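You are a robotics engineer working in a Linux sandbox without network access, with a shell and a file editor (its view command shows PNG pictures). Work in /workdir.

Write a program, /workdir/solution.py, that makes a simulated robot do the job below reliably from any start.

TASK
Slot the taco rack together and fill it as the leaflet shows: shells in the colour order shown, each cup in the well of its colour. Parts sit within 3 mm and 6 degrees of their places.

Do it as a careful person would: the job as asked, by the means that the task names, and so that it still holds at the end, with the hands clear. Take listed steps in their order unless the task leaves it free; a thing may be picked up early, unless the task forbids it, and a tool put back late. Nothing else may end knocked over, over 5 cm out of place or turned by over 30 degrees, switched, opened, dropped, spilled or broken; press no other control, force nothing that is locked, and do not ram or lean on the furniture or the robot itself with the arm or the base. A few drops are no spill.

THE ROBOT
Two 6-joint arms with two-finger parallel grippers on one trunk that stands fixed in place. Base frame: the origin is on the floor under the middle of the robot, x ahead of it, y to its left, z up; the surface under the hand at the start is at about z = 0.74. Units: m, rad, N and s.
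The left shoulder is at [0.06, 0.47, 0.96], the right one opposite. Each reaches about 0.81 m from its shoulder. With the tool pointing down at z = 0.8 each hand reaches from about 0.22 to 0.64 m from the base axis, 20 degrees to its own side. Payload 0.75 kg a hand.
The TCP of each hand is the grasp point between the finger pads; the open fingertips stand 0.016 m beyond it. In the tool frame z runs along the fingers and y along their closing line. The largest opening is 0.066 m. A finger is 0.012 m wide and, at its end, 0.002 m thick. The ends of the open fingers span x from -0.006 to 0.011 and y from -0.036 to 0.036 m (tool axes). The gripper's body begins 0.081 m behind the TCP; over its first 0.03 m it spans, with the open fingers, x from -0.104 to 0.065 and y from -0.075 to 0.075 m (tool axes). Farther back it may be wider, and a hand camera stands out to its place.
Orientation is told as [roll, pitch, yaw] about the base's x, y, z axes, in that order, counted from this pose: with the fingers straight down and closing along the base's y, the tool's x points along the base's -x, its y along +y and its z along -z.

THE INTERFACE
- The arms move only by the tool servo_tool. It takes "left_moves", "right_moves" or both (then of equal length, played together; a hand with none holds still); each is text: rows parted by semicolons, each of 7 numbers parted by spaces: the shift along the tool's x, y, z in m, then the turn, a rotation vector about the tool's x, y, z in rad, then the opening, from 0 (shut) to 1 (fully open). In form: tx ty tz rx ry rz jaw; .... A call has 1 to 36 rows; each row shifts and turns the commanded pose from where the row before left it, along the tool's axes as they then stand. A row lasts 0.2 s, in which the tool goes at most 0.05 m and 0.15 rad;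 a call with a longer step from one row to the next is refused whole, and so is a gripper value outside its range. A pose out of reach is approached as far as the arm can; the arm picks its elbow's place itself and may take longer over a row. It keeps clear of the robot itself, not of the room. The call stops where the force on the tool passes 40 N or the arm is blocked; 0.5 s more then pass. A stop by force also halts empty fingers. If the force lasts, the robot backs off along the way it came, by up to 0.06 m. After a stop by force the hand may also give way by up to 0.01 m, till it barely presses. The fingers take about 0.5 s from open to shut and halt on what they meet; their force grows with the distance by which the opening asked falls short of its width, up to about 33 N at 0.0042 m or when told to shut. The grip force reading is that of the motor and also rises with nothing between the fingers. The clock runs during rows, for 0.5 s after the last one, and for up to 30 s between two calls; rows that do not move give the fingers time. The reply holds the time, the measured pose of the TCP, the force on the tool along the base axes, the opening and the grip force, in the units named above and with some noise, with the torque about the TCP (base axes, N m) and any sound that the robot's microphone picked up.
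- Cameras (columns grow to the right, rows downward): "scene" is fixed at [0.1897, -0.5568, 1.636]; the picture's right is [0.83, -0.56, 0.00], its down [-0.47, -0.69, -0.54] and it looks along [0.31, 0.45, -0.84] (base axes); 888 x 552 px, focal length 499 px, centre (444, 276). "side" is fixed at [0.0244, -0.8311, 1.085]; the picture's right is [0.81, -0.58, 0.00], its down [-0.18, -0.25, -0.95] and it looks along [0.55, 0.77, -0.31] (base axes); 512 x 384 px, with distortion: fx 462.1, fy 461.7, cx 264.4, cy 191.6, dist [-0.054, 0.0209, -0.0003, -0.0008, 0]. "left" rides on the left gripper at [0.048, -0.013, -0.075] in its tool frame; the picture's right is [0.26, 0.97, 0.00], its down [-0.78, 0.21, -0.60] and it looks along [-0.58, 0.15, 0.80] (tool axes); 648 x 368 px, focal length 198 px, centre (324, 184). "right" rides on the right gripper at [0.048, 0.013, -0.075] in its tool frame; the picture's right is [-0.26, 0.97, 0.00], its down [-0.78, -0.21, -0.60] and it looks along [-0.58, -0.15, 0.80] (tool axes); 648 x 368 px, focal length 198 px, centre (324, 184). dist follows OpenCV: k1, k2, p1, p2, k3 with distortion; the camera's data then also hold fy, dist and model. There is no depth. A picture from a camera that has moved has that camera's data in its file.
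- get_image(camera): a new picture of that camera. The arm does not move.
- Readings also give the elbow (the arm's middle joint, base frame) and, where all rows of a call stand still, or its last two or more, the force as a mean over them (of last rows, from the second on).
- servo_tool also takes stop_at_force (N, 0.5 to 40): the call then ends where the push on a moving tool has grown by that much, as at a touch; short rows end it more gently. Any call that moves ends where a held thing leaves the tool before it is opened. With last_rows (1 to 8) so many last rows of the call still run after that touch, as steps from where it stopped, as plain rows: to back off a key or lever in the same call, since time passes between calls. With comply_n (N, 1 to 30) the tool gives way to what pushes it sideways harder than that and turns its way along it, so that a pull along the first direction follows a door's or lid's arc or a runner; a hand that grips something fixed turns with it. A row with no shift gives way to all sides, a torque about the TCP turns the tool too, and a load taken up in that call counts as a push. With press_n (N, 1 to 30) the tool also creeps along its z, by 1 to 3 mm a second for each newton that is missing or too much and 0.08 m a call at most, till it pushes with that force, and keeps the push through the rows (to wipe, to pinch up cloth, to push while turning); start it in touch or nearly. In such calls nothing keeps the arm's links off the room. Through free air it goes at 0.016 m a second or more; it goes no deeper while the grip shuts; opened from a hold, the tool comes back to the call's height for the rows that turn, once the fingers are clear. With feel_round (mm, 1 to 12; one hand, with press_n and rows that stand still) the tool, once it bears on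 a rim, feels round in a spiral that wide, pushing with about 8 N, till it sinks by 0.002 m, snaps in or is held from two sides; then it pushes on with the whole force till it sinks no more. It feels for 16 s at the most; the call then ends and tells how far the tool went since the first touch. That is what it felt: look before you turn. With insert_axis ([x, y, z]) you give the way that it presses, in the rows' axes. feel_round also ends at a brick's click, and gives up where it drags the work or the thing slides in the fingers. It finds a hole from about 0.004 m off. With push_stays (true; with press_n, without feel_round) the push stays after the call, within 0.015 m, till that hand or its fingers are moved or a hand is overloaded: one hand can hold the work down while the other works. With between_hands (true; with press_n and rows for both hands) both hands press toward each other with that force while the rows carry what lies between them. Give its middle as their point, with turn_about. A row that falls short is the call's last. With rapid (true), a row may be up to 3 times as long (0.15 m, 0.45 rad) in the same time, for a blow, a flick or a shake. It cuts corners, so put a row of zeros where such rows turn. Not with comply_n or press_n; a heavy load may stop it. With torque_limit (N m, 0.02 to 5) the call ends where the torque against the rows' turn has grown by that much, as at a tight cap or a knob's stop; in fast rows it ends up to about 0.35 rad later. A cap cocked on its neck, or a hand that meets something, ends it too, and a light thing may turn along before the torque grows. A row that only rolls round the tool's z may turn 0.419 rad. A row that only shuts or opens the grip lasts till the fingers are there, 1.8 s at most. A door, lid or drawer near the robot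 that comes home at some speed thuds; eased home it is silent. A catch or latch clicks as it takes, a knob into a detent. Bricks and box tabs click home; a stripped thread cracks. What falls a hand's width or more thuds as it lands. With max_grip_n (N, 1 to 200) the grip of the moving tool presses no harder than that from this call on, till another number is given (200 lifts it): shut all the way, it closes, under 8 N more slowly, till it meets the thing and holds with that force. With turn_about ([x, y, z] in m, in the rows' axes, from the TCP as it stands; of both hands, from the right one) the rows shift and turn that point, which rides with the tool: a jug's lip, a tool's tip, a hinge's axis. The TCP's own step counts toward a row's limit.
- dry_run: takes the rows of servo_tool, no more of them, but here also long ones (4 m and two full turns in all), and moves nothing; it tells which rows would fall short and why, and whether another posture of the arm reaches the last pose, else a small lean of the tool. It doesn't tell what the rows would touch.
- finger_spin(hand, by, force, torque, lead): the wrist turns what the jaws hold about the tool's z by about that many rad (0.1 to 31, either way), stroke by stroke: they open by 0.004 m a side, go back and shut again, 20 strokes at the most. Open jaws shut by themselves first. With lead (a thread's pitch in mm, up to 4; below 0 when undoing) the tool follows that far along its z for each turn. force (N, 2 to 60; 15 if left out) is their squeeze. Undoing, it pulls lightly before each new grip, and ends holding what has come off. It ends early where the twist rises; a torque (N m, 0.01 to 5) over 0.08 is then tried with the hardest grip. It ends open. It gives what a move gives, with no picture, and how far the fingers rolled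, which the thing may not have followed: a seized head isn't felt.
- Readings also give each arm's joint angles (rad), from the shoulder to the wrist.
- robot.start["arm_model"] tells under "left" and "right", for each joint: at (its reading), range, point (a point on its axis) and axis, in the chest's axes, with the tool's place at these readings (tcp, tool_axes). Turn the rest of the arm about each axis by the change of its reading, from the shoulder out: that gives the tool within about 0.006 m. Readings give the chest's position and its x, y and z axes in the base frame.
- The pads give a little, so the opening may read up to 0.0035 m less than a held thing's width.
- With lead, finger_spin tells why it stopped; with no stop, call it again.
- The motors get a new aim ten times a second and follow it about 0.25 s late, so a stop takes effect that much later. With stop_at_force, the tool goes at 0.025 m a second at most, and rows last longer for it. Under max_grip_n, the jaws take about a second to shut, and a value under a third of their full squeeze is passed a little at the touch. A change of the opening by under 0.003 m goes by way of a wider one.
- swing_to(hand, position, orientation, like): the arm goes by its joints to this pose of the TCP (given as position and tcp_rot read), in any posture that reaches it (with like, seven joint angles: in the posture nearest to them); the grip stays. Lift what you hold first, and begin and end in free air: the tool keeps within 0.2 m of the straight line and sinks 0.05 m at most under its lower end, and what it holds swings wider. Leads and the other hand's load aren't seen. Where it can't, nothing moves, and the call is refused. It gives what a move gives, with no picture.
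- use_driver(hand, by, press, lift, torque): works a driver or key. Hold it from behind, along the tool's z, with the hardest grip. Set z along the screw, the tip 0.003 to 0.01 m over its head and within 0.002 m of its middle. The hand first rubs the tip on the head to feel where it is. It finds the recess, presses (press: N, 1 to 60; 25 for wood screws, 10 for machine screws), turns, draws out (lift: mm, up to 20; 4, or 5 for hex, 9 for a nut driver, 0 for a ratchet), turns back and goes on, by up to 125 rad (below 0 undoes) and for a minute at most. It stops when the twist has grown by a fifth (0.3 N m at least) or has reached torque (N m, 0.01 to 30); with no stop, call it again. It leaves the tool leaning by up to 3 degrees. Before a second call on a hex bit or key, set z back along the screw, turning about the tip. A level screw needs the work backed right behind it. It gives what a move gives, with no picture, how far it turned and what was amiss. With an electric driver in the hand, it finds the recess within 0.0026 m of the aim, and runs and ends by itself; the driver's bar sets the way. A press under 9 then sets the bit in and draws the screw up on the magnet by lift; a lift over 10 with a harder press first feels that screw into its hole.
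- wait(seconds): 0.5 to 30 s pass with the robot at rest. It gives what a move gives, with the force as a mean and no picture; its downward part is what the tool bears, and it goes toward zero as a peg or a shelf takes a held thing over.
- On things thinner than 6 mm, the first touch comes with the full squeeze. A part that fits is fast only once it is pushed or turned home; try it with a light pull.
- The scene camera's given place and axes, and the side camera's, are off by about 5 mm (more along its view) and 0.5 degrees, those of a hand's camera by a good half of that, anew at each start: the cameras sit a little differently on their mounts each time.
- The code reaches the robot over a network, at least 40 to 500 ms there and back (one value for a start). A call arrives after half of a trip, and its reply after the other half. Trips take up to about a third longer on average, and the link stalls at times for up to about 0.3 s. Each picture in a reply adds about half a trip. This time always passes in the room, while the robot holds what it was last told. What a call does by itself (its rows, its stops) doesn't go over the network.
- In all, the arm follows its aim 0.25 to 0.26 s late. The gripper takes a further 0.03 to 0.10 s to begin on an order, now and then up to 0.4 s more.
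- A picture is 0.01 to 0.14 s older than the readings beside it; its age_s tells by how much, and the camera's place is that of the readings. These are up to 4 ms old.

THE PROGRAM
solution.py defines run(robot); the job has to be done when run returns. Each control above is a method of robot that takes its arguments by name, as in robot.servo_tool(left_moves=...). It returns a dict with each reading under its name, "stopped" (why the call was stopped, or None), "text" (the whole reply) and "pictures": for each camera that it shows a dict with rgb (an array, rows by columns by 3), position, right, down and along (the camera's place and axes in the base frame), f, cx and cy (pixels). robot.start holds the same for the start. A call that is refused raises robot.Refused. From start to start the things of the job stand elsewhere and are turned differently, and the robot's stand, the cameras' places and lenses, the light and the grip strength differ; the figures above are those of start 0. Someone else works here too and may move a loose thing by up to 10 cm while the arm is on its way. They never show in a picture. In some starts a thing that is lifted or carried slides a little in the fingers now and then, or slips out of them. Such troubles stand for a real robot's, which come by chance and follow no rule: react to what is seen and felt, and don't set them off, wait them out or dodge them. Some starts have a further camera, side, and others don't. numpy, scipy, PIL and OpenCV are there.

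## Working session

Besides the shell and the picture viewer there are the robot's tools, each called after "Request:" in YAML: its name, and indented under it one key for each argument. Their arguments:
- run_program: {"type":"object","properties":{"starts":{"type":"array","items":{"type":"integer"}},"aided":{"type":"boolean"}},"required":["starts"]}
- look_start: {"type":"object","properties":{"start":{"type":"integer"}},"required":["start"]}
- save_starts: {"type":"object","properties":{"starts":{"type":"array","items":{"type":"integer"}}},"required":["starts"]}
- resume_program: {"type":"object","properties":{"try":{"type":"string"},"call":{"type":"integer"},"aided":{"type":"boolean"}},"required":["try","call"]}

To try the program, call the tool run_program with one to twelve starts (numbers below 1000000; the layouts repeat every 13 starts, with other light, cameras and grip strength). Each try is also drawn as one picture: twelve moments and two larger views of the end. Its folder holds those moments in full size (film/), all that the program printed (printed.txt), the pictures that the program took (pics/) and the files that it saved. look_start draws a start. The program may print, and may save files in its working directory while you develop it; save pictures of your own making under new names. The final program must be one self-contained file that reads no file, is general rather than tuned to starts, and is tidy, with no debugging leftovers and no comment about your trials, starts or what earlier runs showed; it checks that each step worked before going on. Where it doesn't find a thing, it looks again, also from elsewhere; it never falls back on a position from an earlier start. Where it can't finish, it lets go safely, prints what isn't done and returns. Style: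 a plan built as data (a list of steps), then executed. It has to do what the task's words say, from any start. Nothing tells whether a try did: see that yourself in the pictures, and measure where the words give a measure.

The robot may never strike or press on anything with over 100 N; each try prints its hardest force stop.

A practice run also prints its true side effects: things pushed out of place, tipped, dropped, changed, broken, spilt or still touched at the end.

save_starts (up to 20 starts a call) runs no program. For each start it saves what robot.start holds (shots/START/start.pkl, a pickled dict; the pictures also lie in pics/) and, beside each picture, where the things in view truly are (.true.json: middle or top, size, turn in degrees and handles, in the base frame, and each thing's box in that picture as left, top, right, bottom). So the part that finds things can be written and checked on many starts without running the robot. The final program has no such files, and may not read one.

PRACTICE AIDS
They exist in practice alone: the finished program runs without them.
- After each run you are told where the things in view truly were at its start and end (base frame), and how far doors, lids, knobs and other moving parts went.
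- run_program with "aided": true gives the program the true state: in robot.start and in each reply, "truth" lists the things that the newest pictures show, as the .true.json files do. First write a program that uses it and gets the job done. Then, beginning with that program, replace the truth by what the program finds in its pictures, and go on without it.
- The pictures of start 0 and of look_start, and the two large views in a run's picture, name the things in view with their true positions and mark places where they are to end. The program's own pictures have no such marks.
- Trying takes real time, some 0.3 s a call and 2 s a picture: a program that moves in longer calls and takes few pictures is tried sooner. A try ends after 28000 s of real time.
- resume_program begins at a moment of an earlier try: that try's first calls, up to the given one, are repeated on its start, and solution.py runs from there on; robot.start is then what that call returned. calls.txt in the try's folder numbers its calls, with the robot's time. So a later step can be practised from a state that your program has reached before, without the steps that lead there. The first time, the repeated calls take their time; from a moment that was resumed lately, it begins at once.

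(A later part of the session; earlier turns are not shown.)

```bash
cd /workdir/runs; ls -d 03[4-6]*; for d in 035* 036*; do echo == $d; cat $d/printed.txt | head -60; done; cat /workdir/dev/probe_tail.py; sed -n 262,278p /workdir/dev/src/h_bench.py; cat /workdir/dev/s.sh /workdir/dev/res.sh /workdir/dev/ps.py
```

```text
034_start157
034_start158
034_start159
034_start160
034_start161
034_start162
034_start163
034_start164
034_start165
034_start166
034_start167
034_start168
035_start154
035_start167
036_start161
== 035_start154
plain 66>+0.0 45>+0.0 32.2>-0.1 -0.1 -0.1 66>+0.0 45>+0.0 32.2>-0.1 -0.1 -0.1 66>+0.0 45>+0.0 32.2>-0.1 -0.1 -0.1
55>-0.1 64>-0.1
after 55,64,66 66>-2.1 45>+0.0 32.2>-0.1 -0.1 -0.1 66>+0.0 45>+0.0 32.2>-0.1 -0.1 -0.1 66>+0.0 45>+0.0 32.2>-0.1 -0.1 -0.1
0>+0.0 40>-0.1
after shut 66>+0.0 45>+0.0 32.2>-0.1 -0.1 -0.1 66>+0.0 45>+0.0 32.2>-0.1 -0.1 -0.1 66>+0.0 45>+0.0 32.2>-0.1 -0.1 -0.1
55>-0.1 64>-0.1 66>-2.1
after 55,64,66 and wait 66>-2.1 45>+0.0 32.2>-0.1 -0.1 -0.1 66>+0.0 45>+0.0 32.2>-0.1 -0.1 -0.1 66>+0.0 45>+0.0 32.2>-0.1 -0.1 -0.1
0>+0.0 40>-0.1
after shut 66>+0.0 45>+0.0 32.2>-0.1 -0.1 -0.1 66>+0.0 45>+0.0 32.2>-0.1 -0.1 -0.1 66>+0.0 45>+0.0 32.2>-0.1 -0.1 -0.1
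55>-0.1 66>+0.0
after 55,66 and wait 66>+0.0 45>+0.0 32.2>-0.1 -0.1 -0.1 66>+0.0 45>+0.0 32.2>-0.1 -0.1 -0.1 66>+0.0 45>+0.0 32.2>-0.1 -0.1 -0.1
z 0.76 -0.40:0.228b -0.35:0.228b -0.30:0.236b -0.25:0.236b -0.20:0.244b -0.15:0.244b -0.10:0.244b -0.05:0.244b -0.00:0.244b 0.05:0.245b
right hand would fall short: row 18, 19, 20, 21, 22, 23, 24, 25, 26, 27, 28, 29, 30, 31 (row 18: the arm would meet the robot's body; short by 0.009 m and 0.017 rad; no clear posture reaches the last pose from here)
z 0.8 -0.40:0.212b -0.35:0.212b -0.30:0.212b -0.25:0.212b -0.20:0.212b -0.15:0.212b -0.10:0.212b -0.05:0.212b -0.00:0.212b 0.05:0.218b
z 0.86 -0.40:0.156b -0.35:- -0.30:- -0.25:- -0.20:- -0.15:- -0.10:- -0.05:- -0.00:- 0.05:-
z 0.94 -0.40:- -0.35:- -0.30:- -0.25:- -0.20:- -0.15:- -0.10:- -0.05:- -0.00:- 0.05:-
z 1.02 -0.40:- -0.35:- -0.30:- -0.25:- -0.20:- -0.15:- -0.10:- -0.05:- -0.00:-
== 035_start167
plain 66>+0.0 45>+0.1 32.2>-0.2 -0.2 -0.2 66>+0.0 45>+0.1 32.2>-0.2 -0.2 -0.2 66>+0.0 45>+0.1 32.2>-0.2 -0.2 -0.2
55>+0.0 64>-0.1
after 55,64,66 66>-2.1 45>+0.1 32.2>-0.2 -0.2 -0.2 66>+0.0 45>+0.1 32.2>-0.2 -0.2 -0.2 66>+0.0 45>+0.1 32.2>-0.2 -0.2 -0.2
0>+0.0 40>+0.0
after shut 66>+0.0 45>+0.1 32.2>-0.2 -0.2 -0.2 66>+0.0 45>+0.1 32.2>-0.2 -0.2 -0.2 66>+0.0 45>+0.1 32.2>-0.2 -0.2 -0.2
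55>+0.0 64>-0.1 66>-2.1
after 55,64,66 and wait 66>-2.1 45>+0.1 32.2>-0.2 -0.2 -0.2 66>+0.0 45>+0.1 32.2>-0.2 -0.2 -0.2 66>+0.0 45>+0.1 32.2>-0.2 -0.2 -0.2
0>+0.0 40>+0.0
after shut 66>+0.0 45>+0.1 32.2>-0.2 -0.2 -0.2 66>+0.0 45>+0.1 32.2>-0.2 -0.2 -0.2 66>+0.0 45>+0.1 32.2>-0.2 -0.2 -0.2
55>+0.0 66>+0.0
after 55,66 and wait 66>+0.0 45>+0.1 32.2>-0.2 -0.2 -0.2 66>+0.0 45>+0.1 32.2>-0.2 -0.2 -0.2 66>+0.0 45>+0.1 32.2>-0.2 -0.2 -0.2
z 0.76 -0.40:0.228b -0.35:0.228b -0.30:0.236b -0.25:0.236b -0.20:0.244b -0.15:0.244b -0.10:0.244b -0.05:0.244b -0.00:0.244b 0.05:0.245b
right hand would fall short: row 18, 19, 20, 21, 22, 23, 24, 25, 26, 27, 28, 29, 30, 31 (row 18: the arm would meet the robot's body; short by 0.01 m and 0.017 rad; no clear posture reaches the last pose from here)
z 0.8 -0.40:0.212b -0.35:0.212b -0.30:0.212b -0.25:0.212b -0.20:0.212b -0.15:0.212b -0.10:0.212b -0.05:0.212b -0.00:0.212b 0.05:0.218b
z 0.86 -0.40:0.164b -0.35:- -0.30:- -0.25:- -0.20:- -0.15:- -0.10:- -0.05:- -0.00:- 0.05:-
z 0.94 -0.40:- -0.35:- -0.30:- -0.25:- -0.20:- -0.15:- -0.10:- -0.05:- -0.00:- 0.05:-
z 1.02 -0.40:- -0.35:- -0.30:- -0.25:- -0.20:- -0.15:- -0.10:- -0.05:- -0.00:-
== 036_start161
plain 45>-0.4 32.2>+0.5 32.2>+0.5 32.2>+0.5 45>-0.4 32.2>+0.5 32.2>+0.5 32.2>+0.5 45>-0.4 32.2>+0.5 32.2>+0.5 32.2>+0.5
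narrower 45>-0.4 31.9>-0.2 31.9>-0.2 31.9>-0.2 45>-0.4 31.9>-0.2 31.9>-0.2 31.9>-0.2
wider 45>-0.4 32.6>+0.1 32.6>+0.1 32.6>+0.1 45>-0.4 32.6>+0.1 32.6>+0.1 32.6>+0.1
38>-0.4 32.2>+0.5 38>-0.4 32.2>+0.5 36>-0.4 32.2>+0.5
20>-0.2 66>+0.0
after 20 45>-0.1 32.2>-0.2 32.2>-0.2 32.2>-0.2 45>-0.1 32.2>-0.2 32.2>-0.2 32.2>-0.2
0>+0.0 66>+0.0
after shut 45>-0.1 32.2>-0.2 32.2>-0.2 32.2>-0.2 45>-0.1 32.2>-0.2 32.2>-0.2 32.2>-0.2
0>+0.0 45>-0.1
after shut 45>-0.1 32.2>-0.2 32.2>-0.2 32.2>-0.2 45>-0.1 32.2>-0.2 32.2>-0.2 32.2>-0.2

def run(robot):
    import re
    arm = Arm(robot, 'right'); arm.swing(pointing((0.36, -0.3, 0.98), 0))
    def go(w, n=2):
        arm.jaw = w / 66; arm.send([arm.aim] * n); return '%g>%+.1f' % (w, arm.width * 1e3 - w)
    def cycle(tag, n=3):
        out = []
        for _ in range(n):
            out += [go(66)]; arm.set_jaws(0.045, wait=False); arm.shift(raised(arm.goal, -0.03)); out += ['45>%+.1f' % (arm.width * 1e3 - 45), go(32.2)]
            for h in (0.04, -0.01):
                arm.shift(raised(arm.goal, h), 0.008); out.append('%+.1f' % (arm.width * 1e3 - 32.2))
        print(tag, ' '.join(out))
    cycle('plain')
    print(go(55), go(64)); cycle('after 55,64,66')
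    print(go(0), go(40)); cycle('after shut')
    print(go(55), go(64), go(66)); robot.wait(seconds=20); arm.shift(raised(arm.goal, .03)); arm.shift(raised(arm.goal, -.03)); cycle('after 55,64,66 and wait')
    print(go(0), go(40)); cycle('after shut')
    print(go(55), go(66)); robot.wait(seconds=20); cycle('after 55,66 and wait')
    arm.swing(pointing((0.36, -0.3, 0.98), 0))
    for z in (0.76, 0.80, 0.86, 0.94, 1.02):
        out = []
        for y in np.arange(-0.40, 0.101, 0.05):
            poses = [pointing((0.36, -0.3, z + 0.04), 0)]
            x0 = min(0.34, 0.06 + np.sqrt(max(0.57 ** 2 - (y + 0.47) ** 2 - (z + .2 - .96) ** 2, 0)))
            xs = np.arange(x0, 0.10, -0.008)[:33]
            if len(xs) < 2: continue
            poses += [pointing((x, y, z), np.arctan2(y + .47, x - .06)) for x in xs]
            last, rows = arm.aim, []
            for p in poses:
                rows.append(' '.join('%.6f' % v for v in (*(gap(last, p).reshape(2, 3) @ last[:3, :3]).ravel(), 1))); last = p
            t = robot.dry_run(right_moves=';'.join(rows))['text']
            m = re.search(r'rows? (\d+)', t)
            out.append('%.2f:%s%s' % (y, '%.3f' % xs[max(int(m[1]) - 2, 0)] if m else '-', 'b' if 'body' in t else ''))
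            if z == .8 and abs(y) < .01: print(t[:500])
        print('z', z, ' '.join(out))
        board, estimates = self.board.pose, []
        for picture in pictures:
            pose = thing.pose
            for _ in range(2):
                slack = freedom(pose, pose, SEATED)
                fit = refine(picture, [(thing.kind.shape, SAME)], pose, np.c_[slack, picture.slack_at(pose)], None,
                             self.bodies(thing), narrowing(thing.kind.reach))
                pose, _, _, slack = weighed(picture, pose, slack, fit)
            if fit.support > LIKELY and fit.count > 15:
                estimates.append((inverse(board) @ pose, turned(slack, inverse(board))))
        if thing.gauged:
            place, slack = thing.gauged
            estimates.append((place, np.c_[slack, freedom(place, place, SEATED / 4)]))
        if not estimates:
            return np.inf
        thing.gauged = place, slack = fused(estimates)
        thing.put(board @ place, thing.bearer)
#!/bin/bash
# s.sh RUN from to [all]: short notes
awk -F'[][ ]' -v a=$2 -v b=$3 '$2>=a && $2<=b' /workdir/runs/$1/notes.txt | { [ -n "$4" ] && cat || grep -v "settle\|  fit"; } | sed 's/ d \[[^]]*\]\[[^]]*\]//; s/ B T.*//; s/ [0-9]*s\]/]/; s/  */ /g; s/ bias.*//' | cut -c1-130
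#!/bin/bash
# res.sh RUN CALL [STOP_AFTER text] [extra files]: build a solution that resumes from a checkpoint
cd /workdir/dev
python - "$1" "$2" "$3" > /tmp/resume.py <<'P'
import pickle,sys,base64
d=pickle.load(open('/workdir/runs/%s/checks.pkl'%sys.argv[1],'rb'))[int(sys.argv[2])]
print('import base64\nRESUME = pickle.loads(base64.b64decode(%r))'%base64.b64encode(d))
if sys.argv[3]: print('STOP_AFTER = %r'%sys.argv[3])
P
shift; shift; shift; ./build.sh /tmp/resume.py "$@"
"""plan-only simulator: python ps.py LEVEL n...   (n%13 = layout; LEVEL 0 plain, 1 shaken, 2 strongly shaken)"""
exec(open('/workdir/dev/ck.py').read())
import builtins
TT={0:(52,-61),1:(52,-67),2:(53,-67),3:(53.5,-58),4:(52,-59),5:(51,-64),6:(52,-51),7:(51,-61),8:(53,-66),9:(53,-63),10:(52,-62),11:(57,-47),12:(53,-61)}
LEV=int(sys.argv[1]); T=[]; rng=None; VERB=len(sys.argv)==3
def ev(s):
    T.append(s)
    if VERB: builtins.print(s,flush=True)
def print(*a): ev('!'+' '.join(map(str,a))[:90]+'!')
xy=lambda p:'(%.0f,%.0f,%.0f)'%(p[0,3]*100,p[1,3]*100,yaw_of(p)/DEG)
def shake(p,mm,deg): return flat(*(p[:2,3]+rng.normal(0,mm*MM,2)),TABLE,yaw_of(p)+rng.normal(0,deg*DEG))
def send(a,aims): a.joints=joints_for(a.side,a.goal)
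def jaws(a,w,wait=True):
    a.jaw=w/OPEN; a.width=w if w else a.grab
def swing(a,p): a.goal=p; a.on_track=True; send(a,0)
Arm.send,Arm.set_jaws,Arm.swing=send,jaws,swing; Arm.look=lambda a:None; Arm.settle=lambda a,p,*k:a.shift(p); Arm.relax=lambda a:None
Job.survey=lambda j,*a:None; Job.calibrate=lambda j:j.withdraw(); Job.holds=lambda *a:True; Job.measure_load=lambda *a:.9; Job.measure=lambda *a:None; Job.sits=lambda *a,**k:True
Job.pictures_of_rack=lambda *a:[]; Job.close_look=lambda *a:[]
Job.sight=lambda j,*a,**k:np.zeros(6)
class Sc:
    def tone(s,*a): return np.ones((4,4),np.float32)
    def project(s,p): return np.full(p.shape[:-1]+(2,),2.)
    def shows(s,p): return np.ones(len(p),bool)
def watch(j,arm,thing,pose,bodies=()): j.park(arm); return True
Job.watch=watch
def lower(j,arm,thing,w,place):
    for st in thing.kind.stages:
        for o in st.way: arm.shift(j.tool_for(thing,place@o))
    arm.shift(j.tool_for(thing,place@nudged(SAME,rng.normal(0,1,6)*(.001,.0005,0,0,0,.01))))
    c=awkwardness(arm.side,arm.goal[None],thing.kind.release,j.surroundings(thing))[0]
    ev('>%.0f'%c); return True
Job.lower=lower
def wrapm(name,before=None,after=None):
    f=getattr(Job,name)
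    def g(j,*a,**k):
        if before: before(j,*a)
        r=f(j,*a,**k)
        if after: after(j,*a)
        return r
    setattr(Job,name,g)
def short(t): return t.kind.name[0]+t.kind.name.split()[1][0]
def bpick(j,t,c): j.arms[c.side].grab=np.mean(t.kind.widths); ev('%s:%s%d/%.0f'%(short(t),c.side[0].upper(),c.grip,c.cost)); N['lift']+=t.kind.cradle>0; N['worst']=max(N['worst'],c.cost)
def apick(j,t,c): t.place=t.place@nudged(SAME,rng.normal(0,1,6)*(.0015,0,.0015,0,.02,0))
wrapm('pick',bpick,apick)
def aput(j,a,t,p): t.place=shake(t.place,2,1.5); ev('put'+xy(t.pose))
wrapm('put_down',None,aput)
def atug(j,t,s,g): t.place=shake(t.place,3,3); ev(('DRAW' if g.closed<OPEN else 'TUG')+xy(t.pose)); N['tug']+=1
wrapm('tug',None,atug)
def bpull(j,h): j.arms[h.side].grab=.02
def apull(j,h): j.board.place=shake(j.board.place,4,1.5); ev('HAUL%s%d'%(h.side[0].upper(),h.steps)+xy(j.board.pose)); N['haul']+=1
wrapm('pull',bpull,apull)
def fits(j,t):
    o=[x.body for x in j.things if x.root is not t]
    return clearance(carry(t.pose,t.kind.points),o)>.012 and .24<t.pose[0,3]<.78
def setup(j,n):
    b,h,l,p=world(n%13); j.scene=Sc()
    for t,s in zip([j.board,j.holder,j.bystanders[1]],(b,h,l)): t.place,t.lost=s.place,False
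    j.bystanders[0].place,j.bystanders[0].lost=flat(*np.array(TT[n%13])/100,TABLE,0),False
    sh=[x.place for x in p[4:8]]; rng.shuffle(sh)
    for t,s in zip(j.parts[4:],sh+[x.place for x in p[8:]]): t.place,t.lost=s,False
    for t in [j.board,j.holder]+j.parts[4:]:
        P=t.place
        for k in range(30):
            t.place=shake(P,*[(3,1),(10,6),(25,15 if t in(j.board,j.holder) else 40)][LEV])
            if fits(j,t): break
        else: t.place=P
    for a in j.arms.values(): a.goal=pointing((.35,.2*a.sign,1.),0); a.on_track=True; a.width=OPEN; send(a,0)
PLAN[0]=Step("cal",Job.withdraw); R0.Refused=KeyError; _i=Job.__init__
for n in map(int,sys.argv[2:]):
    rng=np.random.default_rng(n); T.clear(); N=dict(lift=0,tug=0,haul=0,worst=0); t0=time.time()
    Job.__init__=lambda j,r:(_i(j,r),setup(j,n),globals().update(J=j))[0]
    run(R0); ok='is built' in T[-1]; tr=sum(x[0]=='!' for x in T)-1
    builtins.print(n,n%13,"OK" if ok else "FAIL","trouble",tr,*["%s %d"%kv for kv in N.items()],"maxleave",max([float(x[1:]) for x in T if x[0]==">"]+[0]),"%.0fs"%(time.time()-t0),*(["\n   "," ".join(k for k,g in itertools.groupby(T[:-1]))[:700]] if tr or not ok or N["haul"]>4 or N["lift"]>8 else []),flush=True)
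import resource; builtins.print("peak MB", resource.getrusage(resource.RUSAGE_SELF).ru_maxrss//1024)
```

```bash
cd /workdir/dev; cat src/g_plan.py
```

```text
# ---------------------------------------------------------------- planning

PALM_FLOOR = (Shape(prism(oblong(2, 3), TABLE, TABLE + 0.02)), SAME)
PARKING_COST = 5.0
REGRIP_COST = 3.0
HAUL_COST = 9.0
HAUL_STEPS = 14

Choice = namedtuple('Choice', 'cost side grip tool')
Haul = namedtuple('Haul', 'cost way side pinch steps in_the_way')


def nearness(tools, jaws, bodies):
    """The cost of how near the hand comes to the bodies at tool poses."""
    return (crowding(clearance(carry(tools, finger_points(jaws)), bodies), 0, 6 * MM)
            + crowding(clearance(carry(tools, PALM_POINTS), [*bodies, PALM_FLOOR]), 6 * MM, 22 * MM))


def awkwardness(side, tools, jaws=OPEN, bodies=()):
    """The cost of working at tool poses: the arm's strain there and just above, and the hand's nearness to the bodies."""
    every = tools.reshape(-1, 4, 4)
    costs = np.zeros(len(every))
    for batch in batches(np.arange(len(every)), 3000):
        costs[batch] = strain(side, every[batch])
        able = batch[np.isfinite(costs[batch])]
        costs[able] += strain(side, raised(every[able], 0.05)) / 3
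        if bodies:
            costs[able] += nearness(every[able], jaws, bodies)
    return costs.reshape(tools.shape[:-2])


def taking(side, kind, poses, bodies=()):
    """The cost of taking a thing at poses, for each twin and grip."""
    tools = poses[..., None, None, :, :] @ (kind.twins[:, None] @ kind.grips.tool)
    return awkwardness(side, tools, kind.jaws, bodies) + kind.grips.cost


def leaving(side, kind, poses, bodies=(), neighbours=()):
    """The least cost of leaving a thing at poses, for each grip; neighbours are bodies in the thing's own frame.

    It weighs more than taking, as the hand needs room to make up for how the thing sits in it.
    """
    grips = kind.twins[:, None] @ kind.grips.held
    costs = awkwardness(side, poses[..., None, None, :, :] @ grips, kind.release, bodies)
    if neighbours:
        costs += nearness(STANDING @ grips, kind.release, [(shape, STANDING @ place) for shape, place in neighbours])
    return 1.5 * costs.min(-2)


def best_carry(kind, start, end, bodies):
    """The arm and the grip that best take a thing from one pose to another."""
    choices = []
    for side in SHOULDERS:
        costs = taking(side, kind, start, bodies) + leaving(side, kind, end, bodies)
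        twin, grip = np.unravel_index(costs.argmin(), costs.shape)
        choices.append(Choice(costs.min(), side, grip, kind.twins[twin] @ kind.grips.tool[grip]))
    return min(choices, key=lambda choice: choice.cost)


def handiness(thing, pose, bodies=()):
    """The least cost of taking a thing at a pose."""
    return min(taking(side, thing.kind, pose, bodies).min() for side in SHOULDERS)


def best_stopover(kind, start, end, poses, bodies):
    """(cost, pose) of the best of the poses to put a thing down at on its way; it may change hands there.

    With no end given, it is only to be out of the way and easy to take again.
    """
    fetching = {side: taking(side, kind, start, bodies).min(0) for side in SHOULDERS}
    setting = {side: leaving(side, kind, end, bodies) if end is not None else 0 for side in SHOULDERS}

    def costs(poses, bodies):
        return (np.min([(fetching[side] + leaving(side, kind, poses, bodies)).min(-1) for side in SHOULDERS], 0)
                + np.min([(taking(side, kind, poses, bodies).min(-2) + setting[side]).min(-1) for side in SHOULDERS], 0)
                + 5 * np.linalg.norm(poses[:, :3, 3] - start[:3, 3], axis=1))

    hopes, best = costs(poses, ()), (np.inf, None)
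    for batch in np.array_split(np.argsort(hopes), len(poses) // 12 + 1)[:20]:
        if not len(batch) or hopes[batch[0]] >= best[0]:
            break
        best = cheapest([best, *zip(costs(poses[batch], bodies), poses[batch])])
    return best


def remoteness(kind, pose):
    """How far the nearer arm must stretch to take a thing with the fingers tilted most."""
    tools = pose @ kind.twins @ kind.grips.tool[-1]
    return min(np.linalg.norm(wrist_of(side, tools), axis=-1).min() for side in SHOULDERS)


def best_tug(thing, bodies):
    """(cost, side, tug) of the tug that best brings a shell toward where it can be taken."""
    kind, pose, options = thing.kind, thing.pose, []
    for side, tug in itertools.product(SHOULDERS, SHELL_TUGS):
        after = pose @ tug.after
        cost = tug.cost + awkwardness(side, pose @ tug.way, tug.jaws, bodies).max() / 2
        if np.isfinite(cost):
            gain = remoteness(kind, pose) - remoteness(kind, after)
            cost += min(handiness(thing, after, bodies), 50 - gain / 0.002 if gain > 0.003 else np.inf)
            cost += crowding(clearance(carry(after, kind.points), bodies[len(FURNITURE):]), 3 * MM, 0.025)
        options.append((cost, side, tug))
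    return cheapest(options)


def building_effort(stations, seats, things, bodies=()):
    """The cost of filling the seats with the board at each station; the worse of two like parts counts."""
    total = np.zeros(len(stations))
    for seat in seats:
        able, kind, costs = np.isfinite(total), seat.kind, []
        rack = [(other.kind.shape, inverse(seat.place) @ other.place) for other in SEATS[:SEATS.index(seat)]]
        setting = {side: leaving(side, kind, stations[able] @ seat.place, bodies, rack) for side in SHOULDERS}
        for thing in (thing for thing in things if thing.kind is kind):
            nearer = min(SHOULDERS, key=lambda side: norm(thing.pose[:3, 3] - SHOULDERS[side]))
            fetching = {side: taking(side, kind, thing.pose).min(0) for side in SHOULDERS}
            if kind.stands:
                by_stopover = min(handiness(thing, thing.pose), 20) + PARKING_COST + 2 + kind.grips.cost
                fetching = {side: np.minimum(fetching[side], by_stopover + PARKING_COST * (side != nearer)) for side in SHOULDERS}
            costs.append(np.min([(fetching[side] + setting[side]).min(-1) for side in SHOULDERS], 0))
        total[able] += np.max(costs, 0)
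    return total


def room_round_board(poses, points):
    """How far the points stay from the board's outline, for each pose of the board."""
    views, points = inverse(poses).reshape(-1, 4, 4), np.c_[points, np.ones(len(points))].T
    rooms = np.zeros(len(views))
    for batch in batches(np.arange(len(views)), 300):
        rooms[batch] = np.maximum(*(abs(views[batch, axis] @ points) - BOARD_SIZE[axis] / 2 for axis in (0, 1))).min(1)
    return rooms.reshape(poses.shape[:-2])


def board_ways(start, stations):
    """Curved ways of the board to stations, and their costs: short ones on which it trails its wells are best."""
    handle, rng = X * WELLS['red'][0], np.random.default_rng(0)
    first, last = carry(start, handle), carry(stations, [handle])
    bend = (first + last) / 2 + rng.normal(0, 0.06, last.shape) * (1, 1, 0)
    t = np.linspace(0, 1, HAUL_STEPS + 1)[:, None]
    points = (1 - t) ** 2 * first + 2 * t * (1 - t) * bend + t ** 2 * last
    yaws = yaw_of(start) + wrap(yaw_of(stations) - yaw_of(start))[:, None] * t.T ** rng.uniform(1, 2, (len(stations), 1))
    ways = frame(points, about(Z, yaws)) @ frame(-handle)
    skids = (inverse(ways[:, :-1]) @ ways[:, 1:])[..., 1, 3] - 0.06 * np.diff(yaws)
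    return ways, 12 * np.linalg.norm(np.diff(points, axis=1), axis=2).sum(1) + 20 * abs(skids).sum(1) + np.ptp(yaws, axis=1)


def pinching(boards, riders, bodies=()):
    """The cost of pinching the board at poses, for each arm and pinch; riders are bodies in the board's frame."""
    pinches, jaws, own = map(np.array, zip(*BOARD_PINCHES))
    own = own + nearness(STANDING @ pinches, jaws.max(), [(shape, STANDING @ place) for shape, place in riders])
    return np.array([awkwardness(side, boards @ pinches[:, None], jaws.max(), bodies) for side in SHOULDERS]) + own[:, None]


def first_pull(way, bodies, riders, loose):
    """(cost, side, pinch, steps, things that hinder it) of the first of the few easy pulls that take the board along a way."""
    costs, tools = pinching(way, riders, bodies), way @ np.array([pinch[0] for pinch in BOARD_PINCHES])[:, None]
    able, hindrance = np.isfinite(costs).any(0), np.zeros((len(loose), *tools.shape[:2]))
    for row, thing in zip(hindrance, loose):
        row[able] = np.minimum(nearness(tools[able], OPEN, [thing.body]), 2 * PARKING_COST)
    costs += hindrance.sum(0)
    rest = np.zeros(len(way))
    for start in range(len(way) - 2, -1, -1):
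        pulls = np.maximum.accumulate(costs[..., start:], axis=2)[..., 1:] / 2 + REGRIP_COST + rest[start + 1:]
        rest[start], (side, pinch, last) = pulls.min(), np.unravel_index(pulls.argmin(), pulls.shape)
    hinder = hindrance[:, pinch, :last + 2].max(1) > PARKING_COST
    return rest[0], list(SHOULDERS)[side], BOARD_PINCHES[pinch], last + 1, list(itertools.compress(loose, hinder))


def best_stations(start, barriers, bodies, seats, later, parts, built):
    """The board's pose and the most promising others, with the cost of filling the seats there.

    To that comes what the later seats cost more than they need to, or else another haul with the built bodies aboard.
    """
    spots = np.vstack([grid((0.26, 0.49), (-0.23, 0.24), 0.025), start[:2, 3] + grid((-0.03, 0.04), (-0.03, 0.04), 0.03)])
    stations = flat(*spots.T[..., None], TABLE, yaw_of(start) + np.arange(-170, 171, 10) * DEG).reshape(-1, 4, 4)
    for points in barriers:
        stations = stations[room_round_board(stations, points) > 0.02]
    stations = np.concatenate([start[None], stations])
    efforts, afterward = building_effort(stations, seats, parts), building_effort(stations, later, parts)
    able = np.isfinite(efforts)
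    afterward -= min(afterward.min(), 1000)
    afterward[able] = np.minimum(afterward[able], HAUL_COST + np.minimum(pinching(stations[able], built).min((0, 1)), 100))
    ways = 10 * np.linalg.norm(stations[:, :3, 3] - start[:3, 3], axis=1) + 2 * abs(wrap(yaw_of(stations) - yaw_of(start)))
    chosen = [0] + [index for index in np.argsort(efforts + afterward + ways) if ways[index] > 0.2][:300]
    return stations[chosen], building_effort(stations[chosen], seats, parts, bodies) + afterward[chosen]


def plan_haul(board, seats, later, parts, things, worth):
    """The best way to slide the board to where the seats can be filled; None if that would not save a cost of worth."""
    loose = [thing for thing in parts if thing.bearer is None and thing.kind.stands]
    fixed = [thing for thing in things if thing not in loose and thing.root is not board and not isinstance(thing.bearer, Arm)]
    riders = [(thing.kind.shape, thing.place) for thing in things if thing.bearer is board]
    bodies = FURNITURE + [thing.body for thing in fixed]
    barriers = [points[points[:, 2] < TABLE + 0.06] for points in (carry(thing.pose, thing.kind.points) for thing in fixed)]
    barriers.append(at_height(grid((TABLE_FRONT, TABLE_FRONT + MM), (-0.5, 0.5), 0.01), TABLE))
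    start = level(board.pose)
    built = riders + [(seat.kind.shape, seat.place) for seat in seats]
    stations, efforts = best_stations(start, barriers, bodies, seats, later, parts, built)
    chosen = np.tile(np.arange(1, len(stations)), 10)
    ways, costs = board_ways(start, stations[chosen])
    costs += efforts[chosen]
    for points in barriers:
        rooms = room_round_board(ways, points)
        costs += crowding(rooms - np.minimum(rooms[:, :1] - 0.025, 0), 0.012, 0.025).max(1)
    swept = np.zeros((len(loose), len(ways)), bool)
    for row, thing in zip(swept, loose):
        rooms = room_round_board(ways, carry(thing.pose, thing.kind.points))
        row[:] = rooms.min(1) < np.minimum(rooms[:, 0] - 3 * MM, 0.02)
    costs += PARKING_COST * swept.sum(0)
    best, to_beat = None, efforts[0] - worth
    for index in np.argsort(costs)[:150]:
        if costs[index] + REGRIP_COST >= to_beat:
            break
        cost, side, pinch, steps, hinder = first_pull(ways[index], bodies, riders, list(itertools.compress(loose, ~swept[:, index])))
        if costs[index] + cost < to_beat:
            to_beat = costs[index] + cost
            best = Haul(to_beat, ways[index], side, pinch, steps, hinder + list(itertools.compress(loose, swept[:, index])))
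    return best


def viewpoints(arm, target, distances, twists, elevations=(22, 32, 45, 60), sights=(12,)):
    """Tool poses from which the hand's camera sees a point, at the sight's angle over the line of the fingers."""
    away = target - SHOULDERS[arm.side]
    return np.array([pointing(target, np.arctan2(away[1], away[0]) + swing * DEG, (90 - elevation - sight) * DEG)
                     @ frame(rotation=about(Z, twist * DEG)) @ frame(-arm.mount[:3, 3] - distance * about(Y, -sight * DEG) @ Z)
                     for swing, elevation, distance, twist, sight
                     in itertools.product(range(-60, 61, 20), elevations, distances, twists, sights)])


def hand_points(width):
    return np.vstack([finger_points(width), PALM_POINTS])


def clear_way(side, start, end, points, bodies, routes, margin=0.022):
    """The lowest way between two tool poses that keeps the points, which ride with the tool, clear; or None."""
    for height, router in itertools.product(np.arange(min(start[2, 3], end[2, 3]), TABLE + 0.36, 0.02), routes):
        ends = [within_reach(side, raised(pose, height - pose[2, 3])) if height > pose[2, 3] else pose for pose in (start, end)]
        middle = router(side, *ends)
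        way = line(start, ends[0], 0.03) + middle + line(ends[1], end, 0.025)
        if (np.isfinite(strain(side, np.array(way), spare=1)).all() and smooth(side, way)
                and clearance(carry(np.array([ends[0]] + middle), points), bodies).min() > margin):
            return way
    return None
```

```bash
cd /workdir/runs; for d in 03[1-4]_*; do [ -f $d/notes.txt ] && echo $d $(grep -h "  shut 3" $d/notes.txt | awk '{print $4}' | tr '\n' ' '); done; cd ../dev; ./s.sh 034_start168 0 9999 | grep -n "STEP\|PRINT\|SITS\|STOP\|SOUND\|haul\|lowered" | cut -c1-120
```

```text
031_start145 3.70 3.70 3.70 3.70 32.00 32.00 32.00 32.00 32.00
031_start154 32.10 3.90 3.90 3.90 3.90 31.80 31.80 32.70 32.70 31.80 31.80 31.80
032_start143 3.90 3.90 3.90 3.90 31.90 31.90 31.90 31.90 31.90 31.90
032_start144 32.00 32.00
032_start146
032_start147 31.90 31.90 31.90 31.90 31.90 31.90 31.90
032_start148 32.00 32.00 32.00 32.00 32.00 32.00
032_start149 32.00 32.00 32.00
032_start150 3.80 3.80 3.80 3.80 31.90 31.90 31.90 31.90 31.90 31.90
032_start151 3.80 3.80 3.80 3.80 32.10 32.10 32.10 32.10
032_start152 32.00 32.00 32.00 32.00 32.00
032_start153 3.80 3.80 3.80 3.80 3.80 32.00 32.00 32.00 32.00 32.00
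032_start155 32.00 32.00 32.00
032_start156 3.90 3.90 3.90 3.90 32.00 32.00 32.00 32.00 32.00 32.00
033_start149 32.00 32.00 32.00
034_start157 32.10 32.10
034_start158 3.80 3.80 3.80 3.80 32.00 32.00 32.00 32.00 32.60
034_start160 31.90 31.90 31.90 31.90 31.90 31.90 31.90
034_start161 32.00 32.00 32.00 32.00 32.00
034_start162 32.00 32.00 32.00 32.00 32.00 32.00
034_start164 3.90 3.90 3.90 3.90 32.00 32.00 32.00 32.00
034_start167 32.00 3.90 3.90 3.90 3.90 32.00 32.70 31.70
034_start168 3.90 3.90 3.90 3.90 32.00 32.00 32.00 32.00 32.00 32.60
1:[0] STEP calibrate on the board
16:[38] STEP slide the board to where the rack can be built
26:[42] haul (32.7, array([38.5, 2. ]), -16, 'right', (0.038, np.float64(1.2741556778080376)), 14, ['red cup'])
33:[74] haul (22.5, array([38.5, 2. ]), -16, 'right', (0.038, np.float64(1.2741556778080376)), 14, [])
35:[94] haul None
36:[94] STEP set in the outer cross foot
48:[119] lowered True
52:[126] SITS the outer cross foot True
53:[126] STEP set in the inner cross foot
64:[154] lowered True
68:[161] SITS the inner cross foot True
69:[161] STEP set in the first rail
83:[190] lowered True
87:[197] SITS the first rail True
88:[197] STEP set in the second rail
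101:[224] lowered True
105:[231] SITS the second rail True
106:[231] STEP slide the board to where the rack can be filled
107:[231] haul (36.6, array([38.5, -5.5]), -37, 'right', (0.038, np.float64(1.2741556778080376)), 14, ['red cup', 'green
119:[290] haul None
120:[290] STEP set in a yellow shell in bay 1
131:[313] lowered True
134:[315] SITS a yellow shell in bay 1 False
140:[329] lowered True
143:[331] SITS a yellow shell in bay 1 True
147:[337] SITS a yellow shell in bay 1 True
148:[337] STEP set in a yellow shell in bay 3
151:[341] PRINT set in a yellow shell in bay 3: the yellow shell is not where it was
164:[372] lowered True
167:[374] SITS a yellow shell in bay 3 False
173:[387] lowered True
176:[389] SITS a yellow shell in bay 3 True
180:[395] SITS a yellow shell in bay 3 True
181:[395] STEP set in a purple shell in bay 2
192:[422] lowered True
195:[424] SITS a purple shell in bay 2 True
199:[430] SITS a purple shell in bay 2 True
200:[430] STEP set in a purple shell in bay 4
217:[480] lowered True
220:[482] SITS a purple shell in bay 4 True
224:[488] SITS a purple shell in bay 4 True
225:[488] STEP set in the red cup
235:[512] lowered True
239:[519] SITS the red cup True
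240:[519] STEP set in the green cup
251:[546] lowered True
254:[553] SITS the green cup False
255:[553] PRINT set in the green cup: the green cup does not sit well
261:[562] SITS the green cup True
262:[562] STEP check a yellow shell in bay 1
267:[570] SITS a yellow shell in bay 1 True
268:[570] STEP check a yellow shell in bay 3
273:[578] SITS a yellow shell in bay 3 False
278:[586] SITS a yellow shell in bay 3 True
279:[586] STEP check a purple shell in bay 2
284:[594] SITS a purple shell in bay 2 True
285:[594] STEP check a purple shell in bay 4
290:[603] SITS a purple shell in bay 4 False
295:[613] SITS a purple shell in bay 4 False
307:[637] lowered True
310:[639] SITS a purple shell in bay 4 True
314:[645] SITS a purple shell in bay 4 True
315:[645] STEP check the red cup
320:[654] SITS the red cup True
321:[654] STEP check the green cup
326:[663] SITS the green cup True
327:[663] STEP take the hands away
328:[665] PRINT The taco rack is built and filled.
329:[666] PRINT END -1,-1,0t4 -2,0,0t4 -1,0,0 -1,-1,0 -1,1,1 -2,0,1 -3,-1,1! -1,0,1 0,1,0 -1,0,0
```

```bash
cd /workdir/dev; ./s.sh 034_start168 262 330 | cut -c1-140; cat lg.py | head -40
```

```text
[263] let go
[277] shut 14.10 [0.5 1. 2.4][ 0.2 -0.3 0.3]
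[290] haul None
[290] STEP set in a yellow shell in bay 1
[290] pick yellow shell right cost 0.01 grip 0 [ 35.1 -29.7]
[297] shut 32.00 [-1.5 0.5 -0.6][0. 0. 0.1]
[299] meas yellow shell 1 sup 0.66 sig 0.69 T[-7 -2 -1] y0 t1
[299] SET_IN
[302] watch True range 0.25 [-3.5 21.6 12.8]
[304] meas yellow shell 2 sup 0.94 sig 0.76 seat [ 0.9 -0.7 52.5][-0.5 0.5 -0.1] T[-7 4 0] y1 t2
[307] meas yellow shell 2 sup 0.93 sig 0.73 seat [-0.7 -0.6 36.7][-0.3 0.3 0.3] T[-6 5 0] y-0 t1
[307] lower
[310] meas yellow shell 2 sup 0.90 sig 0.67 seat [-0.6 1.3 8.2][0. 0.6 0.1] T[-7 4 0] y-0 t1
[313] meas yellow shell 2 sup 0.85 sig 0.61 seat [-1.8 1.2 -1.6][-0.3 1.5 0.3] T[-6 6 -2] y1 t0
[313] lowered True
[315] meas yellow shell 2 sup 0.88 sig 0.64 seat [-1.8 1.1 -1.5][-0.5 1.5 0.3] T[-5 6 -1] y1 t0
[315] gauge yellow shell 2 doubt 0.57 middle [-2.8 1.2 0. ] angle 0.52 T[-7 6 1] y1 t0
[315] SITS a yellow shell in bay 1 False
[318] meas yellow shell 2 sup 0.90 sig 0.80 seat [-0.6 2.7 37.7][-0.4 -0.4 0.5] T[-7 5 0] y0 t1
[323] meas yellow shell 2 sup 0.91 sig 0.74 seat [ 2.3 -1. 37.6][-0.7 -0.1 -0. ] T[-6 5 0] y1 t1
[323] lower
[326] meas yellow shell 2 sup 0.83 sig 0.66 seat [ 1.3 -0.8 9.7][-0.7 0.2 0.3] T[-6 5 0] y-0 t1
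[329] meas yellow shell 2 sup 0.83 sig 0.73 seat [ 2. -0.1 -2. ][0.1 1.3 0.9] T[-5 5 -2] y0 t1
[329] lowered True
exec(open('/workdir/dev/lib.py').read())
def log(run): return pickle.load(open(f'/workdir/runs/{run}/log.pkl','rb'))
def dec(d): return {**d,'rgb':cv2.imdecode(d['rgb'],1)} if np.ndim(d['rgb'])<3 else d
NAMED = {'f1': FINGERS[1], 'f-1': FINGERS[-1], 'palm': PALM, 'wrist': WRIST, 'link': LINK, 'trunk': TRUNK[0]}
KINDS={k.name:k for k in globals().copy().values() if isinstance(k,Kind)}
def views(run): return pickle.load(open(f'/workdir/runs/{run}/views.pkl','rb'))
def vp(L,v): return Picture(dec(L[v['call']][2]['pictures'][v['camera']]),v['pose'],v['gain'],[(NAMED[k],p) for k,p in v['blockers']])
def vdraw(L,v,k=1.0,crop=None):
    p=vp(L,v); B=[(KINDS[n].shape,q) for n,q in v['things']]
    im=overlay(p,[([(B[v['thing']][0],I4)],B[v['thing']][1],(0,255,0)),([(BOARD,I4)],B[0][1],(255,0,255))],k,crop,B)
    cv2.putText(im,'%d %s %s'%(v['call'],v['camera'],v['tag']),(3,14),0,.5,(0,255,255),1); return im
def raw(L,c):
    (cam,d),=L[c][2]['pictures'].items(); im=dec(d)['rgb'][...,::-1].copy(); cv2.putText(im,'%d %s'%(c,cam),(3,14),0,.5,(0,255,255),1); return im
def zoom(L,v,size=(430,300),margin=1.25):
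    p=vp(L,v); n,q=v['things'][v['thing']]; px=p.project(carry(q,KINDS[n].shape.corners)); px=np.clip(px,0,p.size); c=(px.min(0)+px.max(0))/2
    k=min(np.array(size)/(np.ptp(px,axis=0)*margin+20)); h=np.array(size)/k/2; c=np.clip(c,np.minimum(h,p.size/2),np.maximum(p.size-h,p.size/2)); lo=np.maximum(c-h,0); im=vdraw(L,v,k,(*lo,*(c+h)))
    out=np.zeros((size[1],size[0],3),np.uint8); im=im[:size[1],:size[0]]; out[:im.shape[0],:im.shape[1]]=im; return out
def sheet(run,calls,cols=3,**k):
    L=log(run); V=views(run); mont([zoom(L,[v for v in V if v['call']==c][-1],**k) for c in calls],'/workdir/dev/v/a.png',cols)
```

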